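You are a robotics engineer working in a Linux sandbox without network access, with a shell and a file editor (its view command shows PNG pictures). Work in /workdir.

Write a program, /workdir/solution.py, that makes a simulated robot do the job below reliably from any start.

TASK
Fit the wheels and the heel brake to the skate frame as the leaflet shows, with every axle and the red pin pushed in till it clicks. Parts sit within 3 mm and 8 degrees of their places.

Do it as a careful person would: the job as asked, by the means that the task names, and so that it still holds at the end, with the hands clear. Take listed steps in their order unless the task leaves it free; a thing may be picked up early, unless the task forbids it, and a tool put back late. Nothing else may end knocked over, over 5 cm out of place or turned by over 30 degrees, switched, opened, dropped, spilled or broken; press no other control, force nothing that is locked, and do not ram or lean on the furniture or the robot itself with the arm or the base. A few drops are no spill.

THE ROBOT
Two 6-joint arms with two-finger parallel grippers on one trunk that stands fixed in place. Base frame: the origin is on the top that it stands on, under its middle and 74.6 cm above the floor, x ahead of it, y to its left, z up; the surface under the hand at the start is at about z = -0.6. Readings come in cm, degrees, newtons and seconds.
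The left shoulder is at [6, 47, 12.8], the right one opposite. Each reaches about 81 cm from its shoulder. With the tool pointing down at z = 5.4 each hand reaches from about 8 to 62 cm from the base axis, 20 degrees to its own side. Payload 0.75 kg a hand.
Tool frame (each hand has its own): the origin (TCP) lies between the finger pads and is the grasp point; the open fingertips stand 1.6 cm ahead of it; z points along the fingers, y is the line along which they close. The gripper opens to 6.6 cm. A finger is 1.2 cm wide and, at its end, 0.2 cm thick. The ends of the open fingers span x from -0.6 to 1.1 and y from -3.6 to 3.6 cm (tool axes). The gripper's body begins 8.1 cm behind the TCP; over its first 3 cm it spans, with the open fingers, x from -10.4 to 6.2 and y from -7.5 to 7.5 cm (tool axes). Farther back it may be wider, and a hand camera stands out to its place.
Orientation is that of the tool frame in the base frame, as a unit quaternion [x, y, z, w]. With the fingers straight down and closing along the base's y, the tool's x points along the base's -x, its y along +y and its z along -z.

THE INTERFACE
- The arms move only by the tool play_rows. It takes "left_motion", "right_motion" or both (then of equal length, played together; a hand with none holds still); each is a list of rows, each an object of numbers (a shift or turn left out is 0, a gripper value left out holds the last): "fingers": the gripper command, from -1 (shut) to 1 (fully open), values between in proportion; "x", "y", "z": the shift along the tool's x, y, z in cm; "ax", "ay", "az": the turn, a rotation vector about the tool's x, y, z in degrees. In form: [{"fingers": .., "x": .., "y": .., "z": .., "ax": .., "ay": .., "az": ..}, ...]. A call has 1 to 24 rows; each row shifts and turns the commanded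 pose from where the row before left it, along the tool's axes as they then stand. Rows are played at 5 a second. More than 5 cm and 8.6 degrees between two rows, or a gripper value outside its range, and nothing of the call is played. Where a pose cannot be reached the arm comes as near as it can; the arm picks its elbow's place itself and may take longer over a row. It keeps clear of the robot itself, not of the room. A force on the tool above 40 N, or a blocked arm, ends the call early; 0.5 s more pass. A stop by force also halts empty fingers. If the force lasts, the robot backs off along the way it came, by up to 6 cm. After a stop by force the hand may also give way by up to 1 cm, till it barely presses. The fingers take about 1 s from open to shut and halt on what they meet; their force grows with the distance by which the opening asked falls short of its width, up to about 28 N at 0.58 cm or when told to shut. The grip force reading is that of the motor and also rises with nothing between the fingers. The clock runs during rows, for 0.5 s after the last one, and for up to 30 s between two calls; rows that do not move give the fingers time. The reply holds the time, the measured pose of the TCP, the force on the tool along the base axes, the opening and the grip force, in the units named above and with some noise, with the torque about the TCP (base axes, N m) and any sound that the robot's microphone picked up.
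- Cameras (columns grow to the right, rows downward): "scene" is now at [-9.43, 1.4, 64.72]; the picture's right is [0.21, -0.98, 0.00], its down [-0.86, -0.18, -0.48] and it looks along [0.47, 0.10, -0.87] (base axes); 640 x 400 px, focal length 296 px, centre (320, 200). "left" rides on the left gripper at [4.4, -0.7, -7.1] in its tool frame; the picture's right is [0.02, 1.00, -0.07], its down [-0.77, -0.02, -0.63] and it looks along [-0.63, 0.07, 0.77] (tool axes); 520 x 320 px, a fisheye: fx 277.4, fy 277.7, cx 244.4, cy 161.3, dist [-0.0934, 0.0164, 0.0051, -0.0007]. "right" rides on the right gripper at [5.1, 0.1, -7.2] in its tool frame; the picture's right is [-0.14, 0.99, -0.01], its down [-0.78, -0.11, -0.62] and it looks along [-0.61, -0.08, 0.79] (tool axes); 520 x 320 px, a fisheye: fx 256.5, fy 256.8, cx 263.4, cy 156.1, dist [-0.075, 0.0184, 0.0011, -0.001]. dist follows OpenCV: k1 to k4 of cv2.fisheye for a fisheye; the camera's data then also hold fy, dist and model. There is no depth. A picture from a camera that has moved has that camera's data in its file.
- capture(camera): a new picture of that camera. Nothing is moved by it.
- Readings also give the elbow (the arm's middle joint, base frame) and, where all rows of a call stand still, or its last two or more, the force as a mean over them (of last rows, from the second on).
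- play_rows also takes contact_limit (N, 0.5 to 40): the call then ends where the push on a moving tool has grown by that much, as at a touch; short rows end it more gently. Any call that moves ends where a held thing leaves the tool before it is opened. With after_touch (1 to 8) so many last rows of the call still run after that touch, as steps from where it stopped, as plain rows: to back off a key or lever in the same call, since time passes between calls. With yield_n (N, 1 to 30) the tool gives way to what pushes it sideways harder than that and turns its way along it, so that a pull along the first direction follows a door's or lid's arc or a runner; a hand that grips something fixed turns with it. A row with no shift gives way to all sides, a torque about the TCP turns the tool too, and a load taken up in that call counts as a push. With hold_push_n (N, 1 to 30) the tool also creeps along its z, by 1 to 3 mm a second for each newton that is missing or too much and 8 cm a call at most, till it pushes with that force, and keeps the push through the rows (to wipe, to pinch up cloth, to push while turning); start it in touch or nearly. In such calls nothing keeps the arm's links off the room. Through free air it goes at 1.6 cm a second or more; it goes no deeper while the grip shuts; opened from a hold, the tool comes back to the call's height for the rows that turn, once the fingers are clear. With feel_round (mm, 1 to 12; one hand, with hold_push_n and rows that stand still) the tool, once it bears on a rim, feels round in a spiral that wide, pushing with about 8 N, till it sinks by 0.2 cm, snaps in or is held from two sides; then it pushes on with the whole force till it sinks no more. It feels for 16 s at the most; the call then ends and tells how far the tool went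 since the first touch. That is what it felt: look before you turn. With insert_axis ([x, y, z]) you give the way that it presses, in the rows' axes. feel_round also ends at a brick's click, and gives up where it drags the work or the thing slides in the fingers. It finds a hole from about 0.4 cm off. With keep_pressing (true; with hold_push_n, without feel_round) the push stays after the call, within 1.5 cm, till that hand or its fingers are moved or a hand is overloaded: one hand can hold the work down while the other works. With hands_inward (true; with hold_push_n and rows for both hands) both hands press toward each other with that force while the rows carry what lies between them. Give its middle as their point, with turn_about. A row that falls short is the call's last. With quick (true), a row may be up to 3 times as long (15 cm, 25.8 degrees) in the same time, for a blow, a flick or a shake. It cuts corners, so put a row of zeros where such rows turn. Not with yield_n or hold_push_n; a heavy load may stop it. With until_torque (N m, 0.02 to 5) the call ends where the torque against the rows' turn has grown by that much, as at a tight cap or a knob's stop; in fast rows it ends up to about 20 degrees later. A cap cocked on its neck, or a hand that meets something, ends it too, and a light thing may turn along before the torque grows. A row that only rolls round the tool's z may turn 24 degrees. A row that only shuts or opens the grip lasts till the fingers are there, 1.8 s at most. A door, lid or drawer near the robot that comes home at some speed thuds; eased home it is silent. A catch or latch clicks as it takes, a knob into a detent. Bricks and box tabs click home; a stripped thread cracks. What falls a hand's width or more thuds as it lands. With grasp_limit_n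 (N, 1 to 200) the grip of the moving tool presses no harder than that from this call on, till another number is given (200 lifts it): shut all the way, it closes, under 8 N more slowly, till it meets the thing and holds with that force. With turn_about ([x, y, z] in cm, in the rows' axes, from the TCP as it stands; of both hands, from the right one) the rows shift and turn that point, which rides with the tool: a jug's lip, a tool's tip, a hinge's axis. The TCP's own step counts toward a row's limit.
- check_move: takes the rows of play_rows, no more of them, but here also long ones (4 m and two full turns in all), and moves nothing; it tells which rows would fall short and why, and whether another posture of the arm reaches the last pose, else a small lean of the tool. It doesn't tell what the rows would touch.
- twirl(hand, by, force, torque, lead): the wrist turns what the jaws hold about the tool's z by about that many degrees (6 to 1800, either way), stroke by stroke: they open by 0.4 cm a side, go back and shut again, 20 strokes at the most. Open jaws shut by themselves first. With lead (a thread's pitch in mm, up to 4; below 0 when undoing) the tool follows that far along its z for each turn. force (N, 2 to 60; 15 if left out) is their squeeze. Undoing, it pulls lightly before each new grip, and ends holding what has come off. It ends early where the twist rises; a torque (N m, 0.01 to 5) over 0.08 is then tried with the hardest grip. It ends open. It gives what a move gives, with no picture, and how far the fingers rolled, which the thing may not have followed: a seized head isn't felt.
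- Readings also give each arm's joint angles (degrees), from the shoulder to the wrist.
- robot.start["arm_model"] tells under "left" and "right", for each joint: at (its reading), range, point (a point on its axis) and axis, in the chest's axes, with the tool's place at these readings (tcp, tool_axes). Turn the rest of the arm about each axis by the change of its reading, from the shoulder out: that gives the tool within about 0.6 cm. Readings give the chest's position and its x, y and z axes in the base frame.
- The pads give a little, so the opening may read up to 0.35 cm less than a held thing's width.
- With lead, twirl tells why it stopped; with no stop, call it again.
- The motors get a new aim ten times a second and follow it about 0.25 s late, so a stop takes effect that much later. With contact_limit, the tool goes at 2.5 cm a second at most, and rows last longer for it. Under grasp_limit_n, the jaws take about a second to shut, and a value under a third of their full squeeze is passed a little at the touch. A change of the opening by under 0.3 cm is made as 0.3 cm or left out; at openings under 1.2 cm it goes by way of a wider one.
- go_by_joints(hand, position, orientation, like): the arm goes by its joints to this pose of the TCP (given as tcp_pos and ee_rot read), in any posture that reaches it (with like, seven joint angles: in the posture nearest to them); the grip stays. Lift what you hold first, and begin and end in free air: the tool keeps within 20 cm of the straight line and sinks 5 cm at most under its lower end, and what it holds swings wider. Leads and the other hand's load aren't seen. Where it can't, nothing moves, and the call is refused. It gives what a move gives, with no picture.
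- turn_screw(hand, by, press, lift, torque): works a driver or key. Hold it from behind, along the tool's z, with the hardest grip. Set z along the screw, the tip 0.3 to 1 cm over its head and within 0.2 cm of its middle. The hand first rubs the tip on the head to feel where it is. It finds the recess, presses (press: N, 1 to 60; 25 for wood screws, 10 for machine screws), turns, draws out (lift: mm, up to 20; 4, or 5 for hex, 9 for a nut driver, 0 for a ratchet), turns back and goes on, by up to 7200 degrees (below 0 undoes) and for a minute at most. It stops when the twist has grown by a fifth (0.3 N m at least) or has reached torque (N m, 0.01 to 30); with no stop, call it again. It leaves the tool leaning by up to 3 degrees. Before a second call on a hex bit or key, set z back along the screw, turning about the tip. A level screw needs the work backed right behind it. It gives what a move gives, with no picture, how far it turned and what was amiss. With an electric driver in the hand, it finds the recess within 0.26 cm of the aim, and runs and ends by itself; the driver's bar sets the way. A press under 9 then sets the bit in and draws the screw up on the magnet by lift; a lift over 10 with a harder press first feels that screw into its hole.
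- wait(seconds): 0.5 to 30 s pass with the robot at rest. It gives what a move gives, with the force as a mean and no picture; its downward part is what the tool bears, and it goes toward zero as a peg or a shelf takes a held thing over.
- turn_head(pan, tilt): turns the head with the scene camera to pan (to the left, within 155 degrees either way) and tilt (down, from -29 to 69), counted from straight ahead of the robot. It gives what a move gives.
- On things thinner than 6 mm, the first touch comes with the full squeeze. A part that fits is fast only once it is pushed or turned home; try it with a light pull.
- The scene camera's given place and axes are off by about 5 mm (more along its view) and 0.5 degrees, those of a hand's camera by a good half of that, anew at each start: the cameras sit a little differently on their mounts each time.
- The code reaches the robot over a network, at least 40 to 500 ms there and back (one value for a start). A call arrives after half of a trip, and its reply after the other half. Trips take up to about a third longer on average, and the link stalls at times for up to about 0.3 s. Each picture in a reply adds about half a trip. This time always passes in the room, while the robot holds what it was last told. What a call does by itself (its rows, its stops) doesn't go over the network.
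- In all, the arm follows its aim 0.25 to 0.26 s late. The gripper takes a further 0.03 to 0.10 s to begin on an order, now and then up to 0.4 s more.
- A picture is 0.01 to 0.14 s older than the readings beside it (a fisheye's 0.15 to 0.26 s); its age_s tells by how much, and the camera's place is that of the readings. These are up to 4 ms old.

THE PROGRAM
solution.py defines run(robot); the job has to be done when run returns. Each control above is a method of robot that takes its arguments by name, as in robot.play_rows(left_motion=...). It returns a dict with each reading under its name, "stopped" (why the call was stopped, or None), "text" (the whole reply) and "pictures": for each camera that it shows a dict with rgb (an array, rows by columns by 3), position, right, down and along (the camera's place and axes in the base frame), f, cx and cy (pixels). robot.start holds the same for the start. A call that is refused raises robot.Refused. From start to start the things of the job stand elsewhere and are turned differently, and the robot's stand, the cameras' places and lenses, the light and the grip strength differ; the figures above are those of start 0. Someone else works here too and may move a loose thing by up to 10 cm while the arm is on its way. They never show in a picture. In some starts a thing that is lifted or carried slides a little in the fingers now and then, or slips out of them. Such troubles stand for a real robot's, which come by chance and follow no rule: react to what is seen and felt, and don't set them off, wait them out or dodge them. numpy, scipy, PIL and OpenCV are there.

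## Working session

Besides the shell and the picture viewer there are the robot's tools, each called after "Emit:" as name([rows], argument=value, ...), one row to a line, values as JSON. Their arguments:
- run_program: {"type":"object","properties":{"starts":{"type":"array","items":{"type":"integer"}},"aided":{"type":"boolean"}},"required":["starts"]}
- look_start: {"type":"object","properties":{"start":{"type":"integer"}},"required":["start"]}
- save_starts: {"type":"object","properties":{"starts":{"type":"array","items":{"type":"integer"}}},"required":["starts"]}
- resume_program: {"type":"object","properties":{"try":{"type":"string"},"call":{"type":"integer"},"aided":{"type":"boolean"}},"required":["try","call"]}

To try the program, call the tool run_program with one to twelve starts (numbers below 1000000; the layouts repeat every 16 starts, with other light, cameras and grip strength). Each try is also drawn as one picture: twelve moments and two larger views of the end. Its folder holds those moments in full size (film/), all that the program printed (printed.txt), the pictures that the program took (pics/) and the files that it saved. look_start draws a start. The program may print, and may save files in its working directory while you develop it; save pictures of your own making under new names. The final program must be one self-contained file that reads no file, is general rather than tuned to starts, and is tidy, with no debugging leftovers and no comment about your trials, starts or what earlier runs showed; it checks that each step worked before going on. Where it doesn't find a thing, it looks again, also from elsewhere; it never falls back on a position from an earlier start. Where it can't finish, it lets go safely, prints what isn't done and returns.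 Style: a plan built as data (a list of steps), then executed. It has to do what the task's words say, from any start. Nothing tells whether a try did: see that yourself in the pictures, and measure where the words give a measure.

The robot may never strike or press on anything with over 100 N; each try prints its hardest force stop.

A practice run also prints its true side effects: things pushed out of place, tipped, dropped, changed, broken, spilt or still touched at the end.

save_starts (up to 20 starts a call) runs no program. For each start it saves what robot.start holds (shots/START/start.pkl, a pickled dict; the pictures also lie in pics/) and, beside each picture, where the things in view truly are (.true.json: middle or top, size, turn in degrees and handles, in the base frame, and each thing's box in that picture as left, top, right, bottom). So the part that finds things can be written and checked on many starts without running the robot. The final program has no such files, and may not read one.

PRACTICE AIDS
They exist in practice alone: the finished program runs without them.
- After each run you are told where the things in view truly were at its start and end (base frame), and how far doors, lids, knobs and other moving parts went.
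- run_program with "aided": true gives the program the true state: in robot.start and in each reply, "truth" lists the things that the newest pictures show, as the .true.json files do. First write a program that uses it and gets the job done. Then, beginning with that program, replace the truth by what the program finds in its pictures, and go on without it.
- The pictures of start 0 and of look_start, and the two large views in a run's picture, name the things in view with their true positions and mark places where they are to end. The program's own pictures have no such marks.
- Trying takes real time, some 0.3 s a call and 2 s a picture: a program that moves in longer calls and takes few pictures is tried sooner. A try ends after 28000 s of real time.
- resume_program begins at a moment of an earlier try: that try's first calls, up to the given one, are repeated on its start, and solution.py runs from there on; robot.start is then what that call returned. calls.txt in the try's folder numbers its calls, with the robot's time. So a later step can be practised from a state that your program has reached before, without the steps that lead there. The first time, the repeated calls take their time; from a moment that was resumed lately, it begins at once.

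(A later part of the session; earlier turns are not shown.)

View /tmp/a.png

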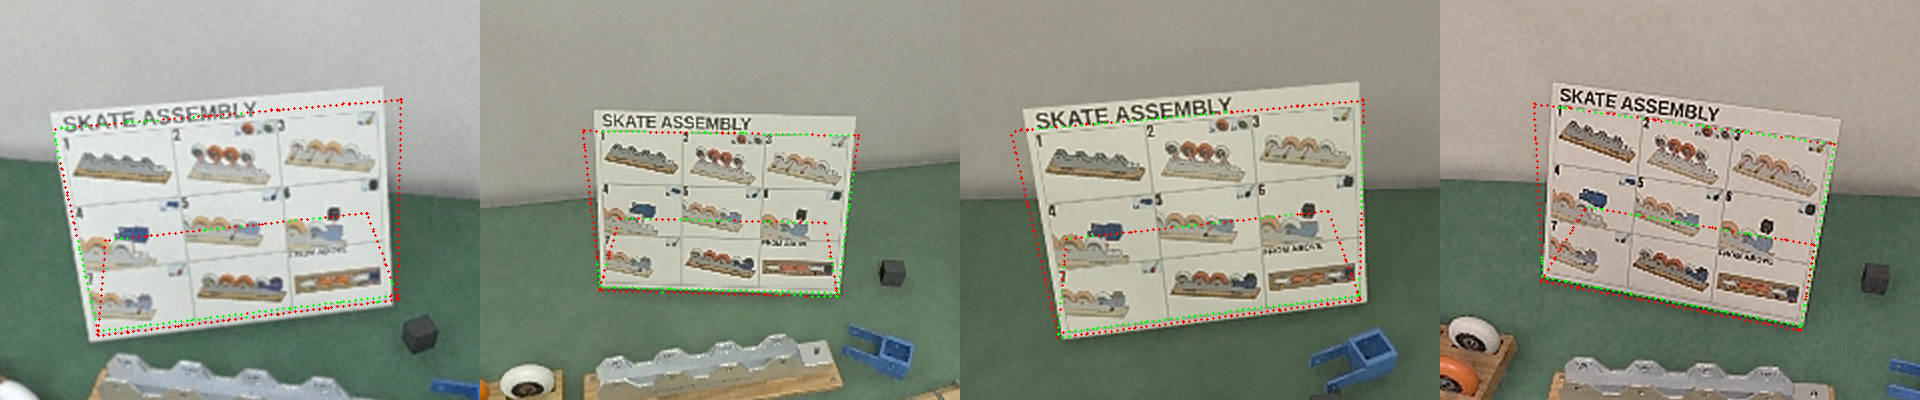

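```bash
cd /workdir && ls -la . src dev runs && cat src/a_geom.py src/b_shapes.py
```

```text
.:
total 48
drwxr-xr-x  8 agent agent 4096 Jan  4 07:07 .
drwxr-xr-x 22 root  root  4096 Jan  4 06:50 ..
drwxr-xr-x  2 agent agent 4096 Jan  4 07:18 dev
drwxr-xr-x  2 agent agent 4096 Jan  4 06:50 pics
drwxr-xr-x 11 agent agent 4096 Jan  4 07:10 runs
drwxr-xr-x 18 agent agent 4096 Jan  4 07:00 shots
-rw-r--r--  1 agent agent 8395 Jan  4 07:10 solution.py
drwxr-xr-x  2 agent agent 4096 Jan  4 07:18 src
drwxr-xr-x  3 agent agent 4096 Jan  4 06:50 start0

dev:
total 144232
drwxr-xr-x 2 agent agent      4096 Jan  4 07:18 .
drwxr-xr-x 8 agent agent      4096 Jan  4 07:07 ..
-rw-r--r-- 1 agent agent     70172 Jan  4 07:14 D.pkl
-rw-r--r-- 1 agent agent 147558986 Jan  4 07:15 V.pkl
-rw-r--r-- 1 agent agent      4003 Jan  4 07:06 ba0.py
-rw-r--r-- 1 agent agent      4552 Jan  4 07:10 base0.py
-rw-r--r-- 1 agent agent      2319 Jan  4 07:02 e1.py
-rw-r--r-- 1 agent agent       873 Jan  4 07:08 e2.py
-rw-r--r-- 1 agent agent      3035 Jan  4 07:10 e3.py
-rw-r--r-- 1 agent agent      1974 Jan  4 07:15 errfit.py
-rw-r--r-- 1 agent agent       808 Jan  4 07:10 frames.py
-rw-r--r-- 1 agent agent       704 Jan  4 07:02 mont.py
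-rw-r--r-- 1 agent agent      3913 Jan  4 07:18 pm.py
-rw-r--r-- 1 agent agent      3828 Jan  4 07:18 tools.py

runs:
total 44
drwxr-xr-x 11 agent agent 4096 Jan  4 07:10 .
drwxr-xr-x  8 agent agent 4096 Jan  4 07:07 ..
drwxr-xr-x  3 agent agent 4096 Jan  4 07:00 002_start3
drwxr-xr-x  4 agent agent 4096 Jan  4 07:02 003_start0
drwxr-xr-x  4 agent agent 4096 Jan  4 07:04 004_start2
drwxr-xr-x  4 agent agent 4096 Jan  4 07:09 005_start2
drwxr-xr-x  4 agent agent 4096 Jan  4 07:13 006_start1
drwxr-xr-x  4 agent agent 4096 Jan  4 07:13 006_start10
drwxr-xr-x  4 agent agent 4096 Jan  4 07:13 006_start4
drwxr-xr-x  4 agent agent 4096 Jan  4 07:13 006_start6
drwxr-xr-x  4 agent agent 4096 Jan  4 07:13 006_start8

src:
total 40
drwxr-xr-x 2 agent agent  4096 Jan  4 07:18 .
drwxr-xr-x 8 agent agent  4096 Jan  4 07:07 ..
-rw-r--r-- 1 agent agent  2001 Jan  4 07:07 a_geom.py
-rw-r--r-- 1 agent agent  4599 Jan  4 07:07 b_shapes.py
-rw-r--r-- 1 agent agent  4400 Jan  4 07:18 c_models.py
-rw-r--r-- 1 agent agent 10379 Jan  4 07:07 d_vision.py
"""Fits the wheels and the heel brake to an inline skate's frame.

Lengths are in cm, angles in degrees, poses are 4 x 4 matrices in the base frame.
"""
import itertools

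import cv2
import numpy as np
from scipy.spatial import ConvexHull, cKDTree
from scipy.spatial.transform import Rotation

# ---------------------------------------------------------------- geometry

X, Y, Z = np.eye(3)
ORIGIN = np.zeros(3)
inv = np.linalg.inv
norm = np.linalg.norm


def unit(v):
    return v / np.maximum(norm(v, axis=-1, keepdims=True), 1e-9)


def pose(rotation, position):
    result = np.eye(4)
    result[:3, :3], result[:3, 3] = rotation, position
    return result


def shift(*offset):
    return pose(np.eye(3), np.hstack(offset))


def turn(vector, about=ORIGIN):
    """The turn by a rotation vector about a point."""
    rotation = Rotation.from_rotvec(vector, degrees=True).as_matrix()
    return pose(rotation, about - rotation @ about)


def carry(frame, points):
    return np.asarray(points) @ frame[:3, :3].T + frame[:3, 3]


def difference(goal, now):
    """The shift and the rotation vector that lead from one pose to another."""
    spin = Rotation.from_matrix(goal[:3, :3] @ now[:3, :3].T).as_rotvec(degrees=True)
    return np.r_[goal[:3, 3] - now[:3, 3], spin]


def moved(frame, step):
    """A pose after a shift and a turn about its own origin."""
    return shift(step[:3]) @ turn(step[3:], frame[:3, 3]) @ frame


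def standing(position, yaw):
    return shift(position) @ turn(Z * yaw)


def heading(vector):
    return np.degrees(np.arctan2(vector[1], vector[0]))


def leeway(frame, shifts, turns):
    """Twists, one standard deviation long, along and about the axes of a pose."""
    axes, point = frame[:3, :3].T, frame[:3, 3]
    spins = axes * np.radians(np.broadcast_to(turns, 3))[:, None]
    twists = np.block([[axes * np.broadcast_to(shifts, 3)[:, None], np.zeros((3, 3))],
                       [np.cross(point, spins), spins]])
    return twists[twists.any(axis=1)]


# ---------------------------------------------------------------- shapes

class Shape:
    """Convex solids that hide what is behind them, and sample points that show as edges.

    A sample is a point, its outward normal and the direction of its edge. On a curved
    surface that direction is zero: such a sample shows only where it is on the outline.
    """

    def __init__(self, samples=(), solids=()):
        self.samples = np.reshape(samples, (-1, 3, 3))
        self.solids = list(solids)

    def __add__(self, other):
        return Shape(np.vstack([self.samples, other.samples]), self.solids + other.solids)

    def at(self, frame):
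        samples = self.samples @ frame[:3, :3].T
        samples[:, 0] += frame[:3, 3]
        back = inv(frame)
        return Shape(samples, [(planes @ back, carry(frame, middle), radius)
                               for planes, middle, radius in self.solids])

    def bulk(self):
        return Shape(solids=self.solids)

    def contains(self, points):
        inside = np.zeros(len(points), bool)
        for planes, _, _ in self.solids:
            inside |= (points @ planes[:, :3].T + planes[:, 3] < 0).all(axis=1)
        return inside

    def welded(self):
        """The shape without the seams where its solids meet."""
        point, normal, along = self.samples.transpose(1, 0, 2)
        side = np.cross(normal, along)
        seam = np.zeros(len(point), bool)
        for sign in (-1, 1):
            seam |= self.contains(point + 0.02 * sign * side + 0.002 * normal)
        return Shape(self.samples[~seam], self.solids)

    def hides(self, points, eye):
        hidden = np.zeros(len(points), bool)
        rays = points - eye
        sight = unit(rays)
        for planes, middle, radius in self.solids:
            near = np.flatnonzero((middle - eye) @ (middle - eye) - (sight @ (middle - eye)) ** 2 < radius ** 2)
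            slope = rays[near] @ planes[:, :3].T + 1e-12
            crossing = -(planes[:, :3] @ eye + planes[:, 3]) / slope
            enters = np.where(slope < 0, crossing, 0).max(axis=1, initial=0)
            leaves = np.where(slope > 0, crossing, 1).min(axis=1, initial=1)
            hidden[near] |= enters < leaves
        return hidden


def convex(points):
    points = np.asarray(points, float)
    middle = points.mean(axis=0)
    planes = np.unique(ConvexHull(points).equations.round(5) + 0.0, axis=0)
    return planes, middle, norm(points - middle, axis=1).max()


def polyhedron(points, spacing=0.15):
    points = np.asarray(points, float)
    hull = ConvexHull(points)
    samples = []
    for face, neighbours in enumerate(hull.neighbors):
        for other in neighbours[neighbours > face]:
            one, two = hull.equations[[face, other], :3]
            if one @ two < 0.9:
                a, b = points[np.intersect1d(hull.simplices[face], hull.simplices[other])]
                count = int(norm(b - a) / spacing) + 1
                places = a + np.outer((np.arange(count) + 0.5) / count, b - a)
                samples.append(np.stack(np.broadcast_arrays(places, unit(one + two), unit(b - a)), 1))
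    return Shape(np.vstack(samples), [convex(points)])


def box(xs, ys, zs):
    return polyhedron(list(itertools.product(xs, ys, zs)))


def plate(xs, outline):
    return polyhedron([(x, y, z) for x in xs for y, z in outline])


def spokes(count):
    angles = np.arange(count) * 2 * np.pi / count
    return np.c_[np.zeros(count), np.cos(angles), np.sin(angles)]


def ring(x, radius, normal, sharp=True):
    """Samples on a circle round the x axis; the normal is given as (axial, radial)."""
    out = spokes(max(24, int(radius * 40)) if sharp else 48)
    return Shape(np.stack([x * X + radius * out, unit(normal[0] * X + normal[1] * out),
                           np.cross(X, out) * sharp], 1))


def hole(x, y, z, radius, facing):
    return ring(x, radius, (facing, 0)).at(shift(0, y, z))


def cone(x0, r0, x1, r1, rims=(True, True)):
    """A piece of a cone or cylinder along x."""
    shape = Shape(solids=[convex(np.vstack([x0 * X + r0 * spokes(20), x1 * X + r1 * spokes(20)]))])
    count = int((x1 - x0) / 0.15) + 1
    for part in (np.arange(count) + 0.5) / count:
        shape += ring(x0 + part * (x1 - x0), r0 + part * (r1 - r0), (r0 - r1, x1 - x0), False)
    for x, radius, facing in itertools.compress([(x0, r0, -1), (x1, r1, 1)], rims):
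        shape += ring(x, radius, (facing, 1))
    return shape


def join(shapes):
    return sum(shapes, Shape())


UPRIGHT = turn(-90 * Y)
MIRROR_X = np.diag([-1.0, 1, 1, 1])
MIRROR_Y = np.diag([1.0, -1, 1, 1])
```

```bash
cd /workdir && cat src/c_models.py src/d_vision.py
```

```text
# ---------------------------------------------------------------- the things
# Each thing has x along the axles, y towards the skate's toe and z up.

AXLE_HEIGHT = 6.5
AXLE_PLACES = (11.7, 3.9, -3.9, -11.7)
FRAME_SIDE = 1.95
HOLDER_SIDE = 2.3
HOLDER_REACH = 6.53
HOLDER_SEAT = shift(0, AXLE_PLACES[3] - HOLDER_REACH, 4.5)
POCKET_FLOOR = 1.56
POCKET_RIM = 3.68
PIN_HEIGHT = 2.72
HEAD_LENGTH = 1.58


def frame_shape():
    xs, valley, top = (1.54, 1.94), AXLE_HEIGHT - 1.02, AXLE_HEIGHT + 1.17
    wall = plate(xs, [(14.47, 1.95), (14.47, valley), (-14.5, valley), (-15.2, 4.46), (-15.2, 1.95)])
    wall += join(plate(xs, [(y + 2.8, valley), (y + 1.2, top), (y - 1.2, top), (y - 2.8, valley)])
                 for y in AXLE_PLACES)
    channel = (wall + wall.at(MIRROR_X) + box((-1.54, 1.54), (14.47, -15.2), (1.95, 2.38))).welded()
    holes = join(hole(x, y, AXLE_HEIGHT, 0.46, facing) for y in AXLE_PLACES for x, facing in zip(xs, (-1, 1)))
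    heel = box((-1.93, 1.93), (-15.2, -19.44), (1.98, 4.46))
    peg = cone(4.46, 0.4, 5.39, 0.4, (False, False)) + cone(5.39, 0.4, 5.71, 0.18, (False, True))
    board = box((-3.94, 3.94), (16.81, -20.81), (0, 1.27))
    screws = join(hole(1.29, y, x, 0.42, 1).at(UPRIGHT) for x in (-2.98, 2.98) for y in (15.75, -19.76))
    return channel + holes + holes.at(MIRROR_X) + heel + peg.at(shift(0, -17.48, 0) @ UPRIGHT) + board + screws


def wheel_shape(radius):
    angles = np.radians(np.arange(-90, 91, 7.5))
    profile = np.c_[1.19 * np.sin(angles), radius - 1.25 + 1.24 * np.cos(angles), np.sin(angles), np.cos(angles)]
    tyre = join(ring(x, r, normal, False) for x, r, *normal in profile)
    tyre += Shape(solids=[convex(np.vstack([x * X + r * spokes(20) for x, r, _, _ in profile[::4]]))])
    hub = ring(1.18, radius - 1.56, (1, 0)) + ring(1.19, 1.1, (1, 0)) + ring(1.5, 0.42, (1, 0))
    return tyre + hub + hub.at(MIRROR_X)


def pin_shape(head, shaft, length):
    return (cone(-HEAD_LENGTH, head, 0, head) + cone(0, shaft, length - 0.35, shaft, (False, False))
            + cone(length - 0.35, shaft, length, shaft / 2, (False, True)))


def holder_shape():
    outer, inner, walls = HOLDER_SIDE, 1.55, (POCKET_FLOOR, POCKET_RIM)
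    side = box((inner, outer), (-2.25, 2.25), walls) + box((2.0, outer), (2.25, 7.62), (0.93, 3.05))
    end = box((-inner, inner), (1.86, 2.25), walls)
    floor = box((-outer, outer), (-2.25, 2.25), (0, POCKET_FLOOR))
    holes = (hole(outer, HOLDER_REACH, 2.0, 0.48, 1) + hole(2.0, HOLDER_REACH, 2.0, 0.48, -1)
             + hole(outer, 0, PIN_HEIGHT, 0.33, 1) + hole(inner, 0, PIN_HEIGHT, 0.33, -1))
    body = (side + side.at(MIRROR_X) + end + end.at(MIRROR_Y) + floor).welded()
    return body + holes + holes.at(MIRROR_X) + hole(POCKET_FLOOR, 0.74, 0, 0.44, 1).at(UPRIGHT)


def pad_shape():
    bore = hole(1.51, 0, 1.14, 0.38, 1)
    return box((-1.51, 1.51), (-1.8, 1.8), (0, 3.8)) + bore + bore.at(MIRROR_X)


REST_SLOTS = [shift(-1.0, y, 1.96) for y in (8, 4, 0, -4, -8)]
RACK_SLOTS = [shift(x, y, 4.26) for x in (-3.39, 3.39) for y in (-4.6, 4.6)]


def rest_shape():
    grooves = (-10.43, -8, -4, 0, 4, 8, 10.43)
    ridge = join(box((-0.39, 2.41), (a + 0.43, b - 0.43), (1.07, 2.02)) for a, b in zip(grooves, grooves[1:]))
    return box((-3.5, 3.5), (-10, 10), (0, 1.07)) + ridge


def rack_shape():
    slot = Shape(box((-1.26, 1.26), (-3.44, 3.44), (2.0, 2.5)).samples)
    return box((-5.6, 5.6), (-9, 9), (0, 2.5)) + join(slot.at(shift(place[:2, 3], 0)) for place in RACK_SLOTS)


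def leaflet_shape():
    return polyhedron([(x + back, y, z) for x, z in ((0, 0.2), (9.5, 26.4)) for y in (-21, 21) for back in (0, 0.2)])


def finger_shape():
    """One finger in the tool frame, its inner face at y = 0; only its outline counts as edges."""
    tip = [(x, y, 1.68) for x in (0.79, -0.21) for y in (0.01, 0.19)]
    blade = polyhedron(tip + [(2.0, 0.59, -4), (-2.29, 0.59, -4), (1.91, 2.71, -4), (-2.29, 2.71, -4)])
    (_, _, z), (nx, ny, nz), _ = blade.samples.transpose(1, 2, 0)
    outline = (z > -3.5) & (((nx < -0.5) & (ny < -0.5)) | ((nx > 0.5) & (ny > 0.4)) | (nz > 0.6))
    knuckle = [(x, y, z) for y in (0.7, 3.2) for x, z in ((2.0, -3.7), (-2.29, -4), (2.0, -8), (-3.7, -8))]
    return Shape(blade.samples[outline], blade.solids + [convex(knuckle)])


FINGER = finger_shape()


def fingers(gap):
    one = FINGER.at(shift(0, gap / 2, 0))
    return one + one.at(MIRROR_Y)


# ---------------------------------------------------------------- pictures

class Fit:
    """A pose found in a picture, with the share and the number of its edge samples that were seen."""

    def __init__(self, frame, share=0.0, seen=0, merit=-np.inf):
        self.pose, self.share, self.seen, self.merit = frame, share, seen, merit


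class View:
    """A picture with its lens, its pose and the edges in it."""

    BINS = 12

    def __init__(self, picture):
        self.rgb = np.asarray(picture["rgb"], np.float32)
        self.size = np.array(self.rgb.shape[1::-1])
        self.focal = np.array([picture["f"], picture.get("fy", picture["f"])])
        self.centre = np.array([picture["cx"], picture["cy"]]) - 0.5
        self.fisheye = picture["dist"] if picture.get("model") == "fisheye" else None
        axes = np.c_[picture["right"], picture["down"], picture["along"]]
        self.pose = pose(Rotation.from_matrix(axes).as_matrix(), picture["position"])
        self.find_edges()

    def bend(self, angle):
        if self.fisheye is None:
            return np.tan(np.minimum(angle, 1.5))
        angle = np.minimum(angle, 1.5)
        return angle * np.polyval(np.r_[self.fisheye[::-1], 1], angle ** 2)

    def project(self, points):
        local = (points - self.pose[:3, 3]) @ self.pose[:3, :3]
        off = norm(local[..., :2], axis=-1, keepdims=True) + 1e-9
        return local[..., :2] / off * self.bend(np.arctan2(off, local[..., 2:])) * self.focal + self.centre

    def rays(self, pixels):
        flat = (np.asarray(pixels) - self.centre) / self.focal
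        table = np.linspace(0, 1.4, 600)
        angle = np.interp(norm(flat, axis=-1, keepdims=True), self.bend(table), table)
        return np.concatenate([unit(flat) * np.sin(angle), np.cos(angle)], -1) @ self.pose[:3, :3].T

    def on_level(self, pixels, height):
        rays, eye = self.rays(pixels), self.pose[:3, 3]
        return eye + rays * (height - eye[2]) / np.minimum(rays[..., 2:], -1e-3)

    def shows(self, pixels, margin=3):
        inside = ((pixels >= margin) & (pixels < self.size - 1 - margin)).all(axis=-1)
        column, row = np.clip(pixels, 0, self.size - 1).astype(int).T
        return inside & self.lit[row, column]

    def find_edges(self):
        """Edge points to a fraction of a pixel, with the direction across each."""
        smooth = cv2.GaussianBlur(self.rgb, (0, 0), 0.8)
        grey = smooth.mean(axis=2)
        tint = cv2.GaussianBlur(smooth - grey[..., None], (0, 0), 0.7)
        layers = np.dstack([grey, tint * 1.2])
        dx, dy = (cv2.Scharr(layers, -1, *order, scale=1 / 32) for order in ((1, 0), (0, 1)))
        xx, xy, yy = (np.einsum("ijk,ijk->ij", a, b) for a, b in ((dx, dx), (dx, dy), (dy, dy)))
        angle = 0.5 * np.arctan2(2 * xy, xx - yy)
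        strength = np.sqrt(0.5 * (xx + yy + np.hypot(xx - yy, 2 * xy)))
        rows, columns = np.indices(grey.shape, np.float32)
        across = np.dstack([np.cos(angle), np.sin(angle)])
        grid = np.dstack([columns, rows])
        ahead, behind = (cv2.remap(strength, grid + sign * across, None, cv2.INTER_LINEAR) for sign in (1, -1))
        self.lit = np.ones(grey.shape, bool)
        if self.fisheye is not None:
            self.lit = norm((grid - self.centre), axis=2) < 0.49 * self.size[0]
        floor = np.median(strength) * 1.8 + 0.012 * grey
        keep = (strength > ahead) & (strength >= behind) & (strength > floor) & self.lit
        _, labels, stats, _ = cv2.connectedComponentsWithStats(keep.astype(np.uint8))
        keep &= stats[labels, cv2.CC_STAT_AREA] >= 5
        offset = 0.5 * (behind - ahead)[keep] / (ahead + behind - 2 * strength)[keep]
        self.edges = grid[keep] + offset[:, None] * across[keep]
        self.angles = angle[keep]
        self.clarity = np.minimum(strength[keep] / floor[keep] / 2.5, 1)
        self.tree = cKDTree(self.keys(self.edges, self.angles))
        self.distances = None

    @staticmethod
    def keys(pixels, angles):
        return np.c_[pixels, 5 * np.cos(2 * angles), 5 * np.sin(2 * angles)]

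    def distance_maps(self):
        """For each direction, how far every pixel is from an edge that runs so."""
        if self.distances is None:
            column, row = np.clip(self.edges.round(), 0, self.size - 1).astype(int).T
            maps = []
            for angle in np.arange(self.BINS) * np.pi / self.BINS:
                alike = np.abs(np.sin(self.angles - angle)) < 0.28
                blank = np.ones(self.lit.shape, np.uint8)
                blank[row[alike], column[alike]] = 0
                far = cv2.distanceTransform(blank, cv2.DIST_L2, 3)
                far[~self.lit] = far[[0, -1]] = far[:, [0, -1]] = 4
                maps.append(np.minimum(far, 50))
            self.distances = np.array(maps)
        return self.distances

    def outline(self, shape, screen, cell=3.0):
        """The samples of a placed shape that show as edges: points and their edges' directions."""
        eye = self.pose[:3, 3]
        point, normal, along = shape.samples.transpose(1, 0, 2)
        sight = unit(point - eye)
        curved = ~along.any(axis=1)
        keep = ~curved | (np.abs((normal * sight).sum(axis=1)) < 0.066)
        point, normal, along, sight, curved = (a[keep] for a in (point, normal, along, sight, curved))
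        along = np.where(curved[:, None], np.cross(normal, sight), along)
        pixels, angles = self.trace(point, along)
        keep = np.flatnonzero(self.shows(pixels))
        keep = keep[~(shape.bulk() + screen.bulk()).hides(point[keep] + 0.03 * normal[keep], eye)]
        cells = np.c_[pixels[keep] // cell, np.round(angles[keep] * 4 / np.pi) % 4] @ [4, 4000, 1]
        keep = keep[np.unique(cells, return_index=True)[1]]
        return point[keep], along[keep]

    def trace(self, points, along):
        pixels = self.project(points)
        run = self.project(points + 0.02 * along) - pixels
        return pixels, np.arctan2(run[:, 0], -run[:, 1])

    def flow(self, points, twists):
        """How far each twist moves each point in the picture."""
        steps = twists[:, None, :3] + np.cross(twists[:, None, 3:], points)
        return (self.project(points + 0.01 * steps) - self.project(points)) / 0.01

    def search(self, points, along, twists, tries=3):
        """The few mixes of the twists that bring the outline nearest to edges, by annealed sampling."""
        random = np.random.default_rng(0)
        some = random.permutation(len(points))[:220]
        pixels, angles = self.trace(points[some], along[some])
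        flow = self.flow(points[some], twists).reshape(len(twists), -1)
        maps = self.distance_maps()
        layer = (np.round(angles * self.BINS / np.pi).astype(int) % self.BINS) * maps[0].size
        spread = flow @ flow.T / len(some)
        reach = np.sqrt(np.trace(spread))
        mixes = 1.2 * random.standard_normal((int(np.clip(150 * reach, 300, 4000)), len(twists)))
        mixes[0] = 0
        for blur in np.geomspace(np.clip(reach / 5, 1.5, 6), 1.2, 7):
            at = (mixes.astype(np.float32) @ flow.astype(np.float32) + pixels.astype(np.float32).ravel() + 0.5).astype(np.int32)
            column, row = np.clip(at[:, ::2], 0, self.size[0] - 1), np.clip(at[:, 1::2], 0, self.size[1] - 1)
            far = maps.ravel()[layer + row * self.size[0] + column] / np.float32(blur)
            merit = (1 / (1 + far * far)).mean(axis=1) - 0.002 * (mixes ** 2).sum(axis=1)
            ranked = mixes[np.argsort(-merit)[:300]]
            best = self.distinct(ranked, spread, blur, 24)
            jitter = np.linalg.cholesky(inv(2 * np.eye(len(twists)) + 2.5 * spread / blur ** 2))
            mixes = np.repeat(best, 30, axis=0)
            mixes = np.vstack([best, mixes + random.standard_normal(mixes.shape) @ jitter.T])
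        return self.distinct(best, spread, 2.5, tries)

    @staticmethod
    def distinct(ranked, spread, apart, count):
        chosen = []
        while len(ranked) and len(chosen) < count:
            chosen.append(ranked[0])
            gaps = ranked - ranked[0]
            ranked = ranked[((gaps @ spread) * gaps).sum(axis=1) > apart ** 2]
        return np.array(chosen)

    def match(self, points, along):
        """For each sample: the direction across it, the distance to its edge and how far that is trusted."""
        pixels, angles = self.trace(points, along)
        across = np.c_[np.cos(angles), np.sin(angles)]
        far, nearest = self.tree.query(self.keys(pixels, angles))
        miss = ((self.edges[nearest] - pixels) * across).sum(axis=1)
        aside = np.maximum(far ** 2 - miss ** 2, 0)
        return across, miss, self.clarity[nearest] / (1 + (aside / 7) ** 2)

    def fit(self, shape, guess, twists, screen=Shape()):
        """The pose of a shape whose edges match the picture's, within the leeway of the twists."""
        placed = shape.at(guess)
        points, along = self.outline(placed, screen)
        if len(points) < 10:
            return Fit(guess)
        middle = points.mean(axis=0)

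        def motion(mix):
            slide, spin = np.split(mix @ twists, 2)
            return shift(slide + np.cross(spin, middle)) @ turn(np.degrees(spin), middle)

        best = Fit(guess)
        for mix in self.search(points, along, twists):
            for tolerances in ((2.5, 2.0, 1.5, 1.2), (1.2, 1.0, 0.8, 0.8, 0.8)):
                start = motion(mix)
                shown, runs = self.outline(placed.at(start), screen)
                if len(shown) < 10:
                    break
                for tolerance in tolerances:
                    step = motion(mix) @ inv(start)
                    now = carry(step, shown)
                    across, miss, trust = self.match(now, runs @ step[:3, :3].T)
                    slopes = (self.flow(now, twists) * across).sum(axis=2)
                    weighted = slopes * 0.3 * trust / (1 + (miss / tolerance / 1.5) ** 2) ** 2
                    mix = mix + np.linalg.solve(weighted @ slopes.T + np.eye(len(mix)), weighted @ miss - mix)
            else:
                seen = (np.minimum(1.5 * trust, 1) * np.exp(-0.5 * (miss / 1.1) ** 2)).sum()
                merit = seen / max(len(shown), 0.8 * len(points)) - 0.002 * mix @ mix
                if merit > best.merit:
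                    best = Fit(motion(mix) @ guess, seen / len(shown), seen, merit)
        return best
```

```bash
cd /workdir && cat dev/tools.py dev/base0.py dev/frames.py dev/mont.py
```

```text
import json,pickle,glob,sys,os,time
for f in sorted(glob.glob('/workdir/src/*.py')): exec(compile(open(f).read(),f,'exec'))
np.set_printoptions(precision=2,suppress=True,linewidth=170)
def loadpic(path):
    j=json.load(open(path[:-4]+'.json')); j['rgb']=cv2.imread(path)[...,::-1]; return j
def draw(v,items,screen=Shape(),sc=2,edges=False,label='',crop=None):
    im=cv2.resize((255*(v.rgb[...,::-1]/255)**.75).astype(np.uint8),None,fx=sc,fy=sc,interpolation=cv2.INTER_CUBIC)
    if edges:
        for p in (v.edges+.5)*sc: im[min(int(p[1]),im.shape[0]-1),min(int(p[0]),im.shape[1]-1)]=(255,255,0)
    for s in items:
        P,A=v.outline(s,screen)
        if not len(P): continue
        _,miss,tr=v.match(P,A)
        for p,m,t in zip((v.project(P)+.5)*sc,miss,tr):
            cv2.circle(im,(int(p[0]),int(p[1])),1 if sc>=2 else 0,(0,255,0) if abs(m)<1.2 and t>.3 else (0,0,255),-1)
    if crop is not None:
        c,w,h=crop; im=cv2.getRectSubPix(im,(int(w*sc),int(h*sc)),tuple(float(round(x*sc))+.5 for x in c))
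    if v.fisheye is not None: im=np.ascontiguousarray(im[::-1,::-1])
    cv2.putText(im,label,(4,14),0,.5,(0,255,255),1)
    return im
def sheet(ims,cols,out='/tmp/a.png'):
    h=max(i.shape[0] for i in ims); w=max(i.shape[1] for i in ims)
    M=np.zeros(((len(ims)+cols-1)//cols*h,cols*w,3),np.uint8)
    for k,i in enumerate(ims): M[k//cols*h:k//cols*h+i.shape[0],k%cols*w:k%cols*w+i.shape[1]]=i
    cv2.imwrite(out,M)
def measure(build,par,obs,fixed=(),its=6,sig=.3,tols=None):
    """bundle adjustment of a shape's dimensions. obs: list of [view, pose, twists, screen]"""
    names=[k for k in par if k not in fixed]; par=dict(par); p0=dict(par); mixes=[np.zeros(len(o[2])) for o in obs]
    for it in range(its):
        tol=(tols or [2,1.5,1.2,1,.8,.8,.8,.8,.8,.8])[it]
        S=build(**par); tree=cKDTree(S.samples[:,0]); D=[]
        key=lambda s:np.c_[s.samples[:,0],.3*s.samples[:,1]]
        for k in names:
            S2=build(**{**par,k:par[k]+.004}); d,i=cKDTree(key(S2)).query(key(S)); dd=(S2.samples[i,0]-S.samples[:,0])
            t=S.samples[:,2]; n=S.samples[:,1]; dd-=t*(dd*t).sum(1)[:,None]; c=~t.any(1); dd[c]=n[c]*(dd[c]*n[c]).sum(1)[:,None]
            dd/=.004; dd[norm(dd,axis=1)>4]=0; D.append(dd)
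        D=np.array(D); Hs=np.eye(len(names))/sig**2; g=np.array([p0[k]-par[k] for k in names])/sig**2; keep=[]; sh=[]
        for o,mix in zip(obs,mixes):
            v,T,tw,scr=o[:4]; P,A=v.outline(S.at(T),scr,2.0); i=tree.query(carry(inv(T),P))[1]
            ac,miss,tr=v.match(P,A); w=.3*tr/(1+(miss/tol/1.5)**2)**2; sh.append((np.minimum(1.5*tr,1)*np.exp(-.5*(miss/1.1)**2)).mean())
            Jp=((v.project(P+.01*D[:,i]@T[:3,:3].T)-v.project(P))/.01*ac).sum(2); Jx=(v.flow(P,tw)*ac).sum(2)
            Hx=inv((Jx*w)@Jx.T+np.eye(len(tw))); B=(Jp*w)@Jx.T; gx=(Jx*w)@miss-mix
            Hs+=(Jp*w)@Jp.T-B@Hx@B.T; g+=(Jp*w)@miss-B@Hx@gx; keep.append((Hx,B,gx,P.mean(0)))
        d=np.linalg.solve(Hs,g)
        for k,x in zip(names,d): par[k]+=x
        for o,mix,(Hx,B,gx,m) in zip(obs,mixes,keep):
            dx=Hx@(gx-B.T@d); mix+=dx; s,w=np.split(dx@o[2],2); o[1]=shift(s+np.cross(w,m))@turn(np.degrees(w),m)@o[1]
    sd=dict(zip(names,np.sqrt(np.diag(inv(Hs)))))
    print('share',np.mean(sh).round(3)); print(', '.join('%s=%.3f'%(k,par[k])+('(%.2f)'%sd[k] if sd.get(k,0)>.015 else '') for k in par))
    return par
def rpose(r,h): return pose(Rotation.from_quat(r[h+'_ee_rot']).as_matrix(),r[h+'_tcp_pos'])
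def shots(path):
    L=pickle.load(open(path,'rb')); last=None
    for i,e in enumerate(L):
        if 'left_tcp_pos' in e[2]: last=e[2]
        for h,p in e[2]['pictures'].items(): yield i,h,p,last
def cview(o):
    v=View(o['pic']); v.pose=o['cam']; return v
def truth(s):
    return json.load(open(f'/workdir/shots/{s}/pics/000_scene.true.json'))['things']
import numpy as np, pickle, os, time
from scipy.spatial.transform import Rotation as Rot

def pose(R, p):
    T = np.eye(4); T[:3, :3] = R; T[:3, 3] = p; return T
def rot(v):
    return Rot.from_rotvec(np.radians(v)).as_matrix()
DOWN = np.diag([-1., 1., -1.])
def tool_rot(yaw=0, pitch=0, roll=0):
    return rot([0, 0, yaw]) @ rot([roll, 0, 0]) @ rot([0, -pitch, 0]) @ DOWN

class Rig:
    def __init__(s, robot):
        s.robot = robot; s.last = robot.start; s.log = [('start', {}, robot.start)]
        s.cmd = {h: s.meas(h) for h in ('left', 'right')}
        s.cam = {}
        for h in ('left', 'right'):
            if h in robot.start['pictures']:
                p = robot.start['pictures'][h]
                s.cam[h] = np.linalg.inv(s.meas(h)) @ pose(np.c_[p['right'], p['down'], p['along']], p['position'])
    def meas(s, h):
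        return pose(Rot.from_quat(s.last[h + '_ee_rot']).as_matrix(), s.last[h + '_tcp_pos'])
    def call(s, name, **kw):
        t = time.time()
        r = getattr(s.robot, name)(**kw)
        s.log.append((name, kw, r, {h: s.cmd[h].copy() for h in s.cmd}))
        if 'left_tcp_pos' in r: s.last = r
        if r.get('stopped') or 'reach' in r['text']: print(len(s.log) - 1, name, 'real %.1f' % (time.time() - t), 't', r.get('time_s'), 'stopped', r.get('stopped'), list(r.get('pictures', {})))
        return r
    def rows(s, A, B, step=3.0, ang=6.0, n=None):
        dv = Rot.from_matrix(A[:3, :3].T @ B[:3, :3]).as_rotvec()
        n = n or max(1, int(np.ceil(max(np.linalg.norm(B[:3, 3] - A[:3, 3]) / step, np.degrees(np.linalg.norm(dv)) / ang))))
        out = []; R = A[:3, :3]; d = (B[:3, 3] - A[:3, 3]) / n; w = np.degrees(dv) / n
        for i in range(n):
            l = R.T @ d
            out.append(dict(x=float(l[0]), y=float(l[1]), z=float(l[2]), ax=float(w[0]), ay=float(w[1]), az=float(w[2])))
            R = R @ rot(w)
        return out
    def go(s, h, T, step=3.0, fingers=None, **kw):
        rows = s.rows(s.cmd[h], T, step)
        if fingers is not None: rows[0]['fingers'] = fingers
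        s.cmd[h] = T.copy()
        for i in range(0, len(rows), 24):
            r = s.call('play_rows', **{h + '_motion': rows[i:i + 24]}, **kw)
        s.err(h)
        return r
    def err(s, h):
        M = s.meas(h); T = s.cmd[h]
        print('   ', h, 'err', np.round(M[:3, 3] - T[:3, 3], 2), np.round(np.degrees(Rot.from_matrix(M[:3, :3] @ T[:3, :3].T).as_rotvec()), 2), 'F', s.last[h + '_force'], 'q', s.last[h + '_joint angles'], 'gap', s.last[h + '_finger_gap'])
    def view(s, h, target, dist, R, up=0):
        C = s.cam[h]
        p = np.array(target, float) - R @ (C[:3, 3] + dist * C[:3, 2])
        K = Kin(s.robot.start, h)
        if K.ik(pose(R, p), np.array(s.last[h + '_joint angles'])[K.idx]) is None:
            print('unreachable', p); return
        if up:
            A = s.cmd[h].copy(); A[2, 3] = max(A[2, 3], up); s.go(h, A)
            s.go(h, pose(R, [p[0], p[1], max(p[2], up)]))
        s.go(h, pose(R, p))
        s.call('wait', seconds=0.5)
        return s.call('capture', camera=h)
    def save(s):
        pickle.dump(s.log, open('log.pkl', 'wb'))

class Kin:
    def __init__(s, start, h):
        m = start['arm_model'][h]; c = np.array(start['chest position'], float)
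        s.idx = [0, 1, 3, 4, 5, 6]
        s.at = np.array(m['at'])[s.idx]; s.pt = np.array(m['point'])[s.idx] + c
        s.ax = np.array(m['axis'])[s.idx]; s.ax /= np.linalg.norm(s.ax, axis=1)[:, None]
        s.rng = np.array(m['range'])[s.idx]
        s.T0 = pose(Rot.from_matrix(np.array(m['tool_axes']).T).as_matrix(), np.array(m['tcp']) + c)
    def fk(s, q, jac=False):
        T = np.eye(4); A = []; P = []
        Rs = Rot.from_rotvec(s.ax * np.radians(q - s.at)[:, None]).as_matrix()
        for R, a, p in zip(Rs, s.ax, s.pt):
            A.append(T[:3, :3] @ a); P.append(T[:3, :3] @ p + T[:3, 3])
            T = T @ pose(R, p - R @ p)
        T = T @ s.T0
        if jac: return T, np.vstack([np.cross(A, T[:3, 3] - np.array(P)).T, np.array(A).T])
        return T
    def ik(s, T, q):
        q = np.array(q, float)
        for i in range(60):
            F, J = s.fk(q, True)
            e = np.r_[T[:3, 3] - F[:3, 3], 20 * Rot.from_matrix(T[:3, :3] @ F[:3, :3].T).as_rotvec()]
            if np.linalg.norm(e) < 0.01: return q
            J[3:] *= 20
            d = np.degrees(np.linalg.solve(J.T @ J + 0.5 * np.eye(6), J.T @ e))
            q = np.clip(q + d * min(1, 20 / abs(d).max()), s.rng[:, 0] + 2, s.rng[:, 1] - 2); q[2] = max(q[2], 22)
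        return None
FRAMES={0: [28.1, 9.25, -0.6, 9.4, [38.5, 29.1, 3.6]], 1: [34.85, 9.06, -0.8, -8.9, [34.8, 31.4, 3.3]], 2: [31.85, 2.58, -0.5, -13.18, [47.8, 18.5, 3.7]], 3: [28.05, 21.0, -0.0, 11.44, [26.7, 52.8, 4.2]], 4: [30.64, 2.77, -0.1, 9.11, [28.0, 27.2, 4.1]], 5: [34.24, 9.9, -0.9, -8.67, [32.1, 37.5, 3.3]], 6: [25.64, 16.67, -0.1, 1.95, [26.9, 46.1, 4.1]], 7: [34.0, 12.24, -0.1, -8.74, [51.6, 31.7, 4.1]], 8: [33.46, 3.35, -0.9, -3.67, [41.4, 31.6, 3.2]], 9: [37.84, -3.23, -0.4, 6.9, [35.8, 23.8, 3.8]], 10: [30.95, 0.94, -0.8, 10.25, [32.9, 31.2, 3.4]], 11: [32.77, 16.38, -1.0, 3.9, [27.3, 44.0, 3.2]], 12: [34.33, -1.61, -0.8, 7.77, [31.1, 27.8, 3.4]], 13: [37.7, 9.38, -1.0, -5.15, [29.6, 25.3, 3.2]], 14: [29.01, 7.99, -0.1, -10.37, [42.4, 39.9, 4.1]], 15: [34.3, 11.69, -0.6, -10.66, [51.2, 27.7, 3.5]]}
import sys,cv2,numpy as np
# usage: mont.py out cols scale flip files...
out,cols,sc,flip=sys.argv[1],int(sys.argv[2]),float(sys.argv[3]),int(sys.argv[4])
ims=[]
for f in sys.argv[5:]:
    im=cv2.imread(f)
    if flip and 'scene' not in f: im=np.ascontiguousarray(im[::-1,::-1])
    im=cv2.resize(im,None,fx=sc,fy=sc,interpolation=cv2.INTER_CUBIC if sc>=1 else cv2.INTER_AREA)
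    cv2.putText(im,f.split('/')[-1][:-4],(4,14),0,0.5,(0,255,255),1); ims.append(im)
h=max(i.shape[0] for i in ims); w=max(i.shape[1] for i in ims)
rows=(len(ims)+cols-1)//cols
M=np.zeros((rows*h,cols*w,3),np.uint8)
for k,i in enumerate(ims): M[k//cols*h:k//cols*h+i.shape[0],k%cols*w:k%cols*w+i.shape[1]]=i
cv2.imwrite(out,M)
```

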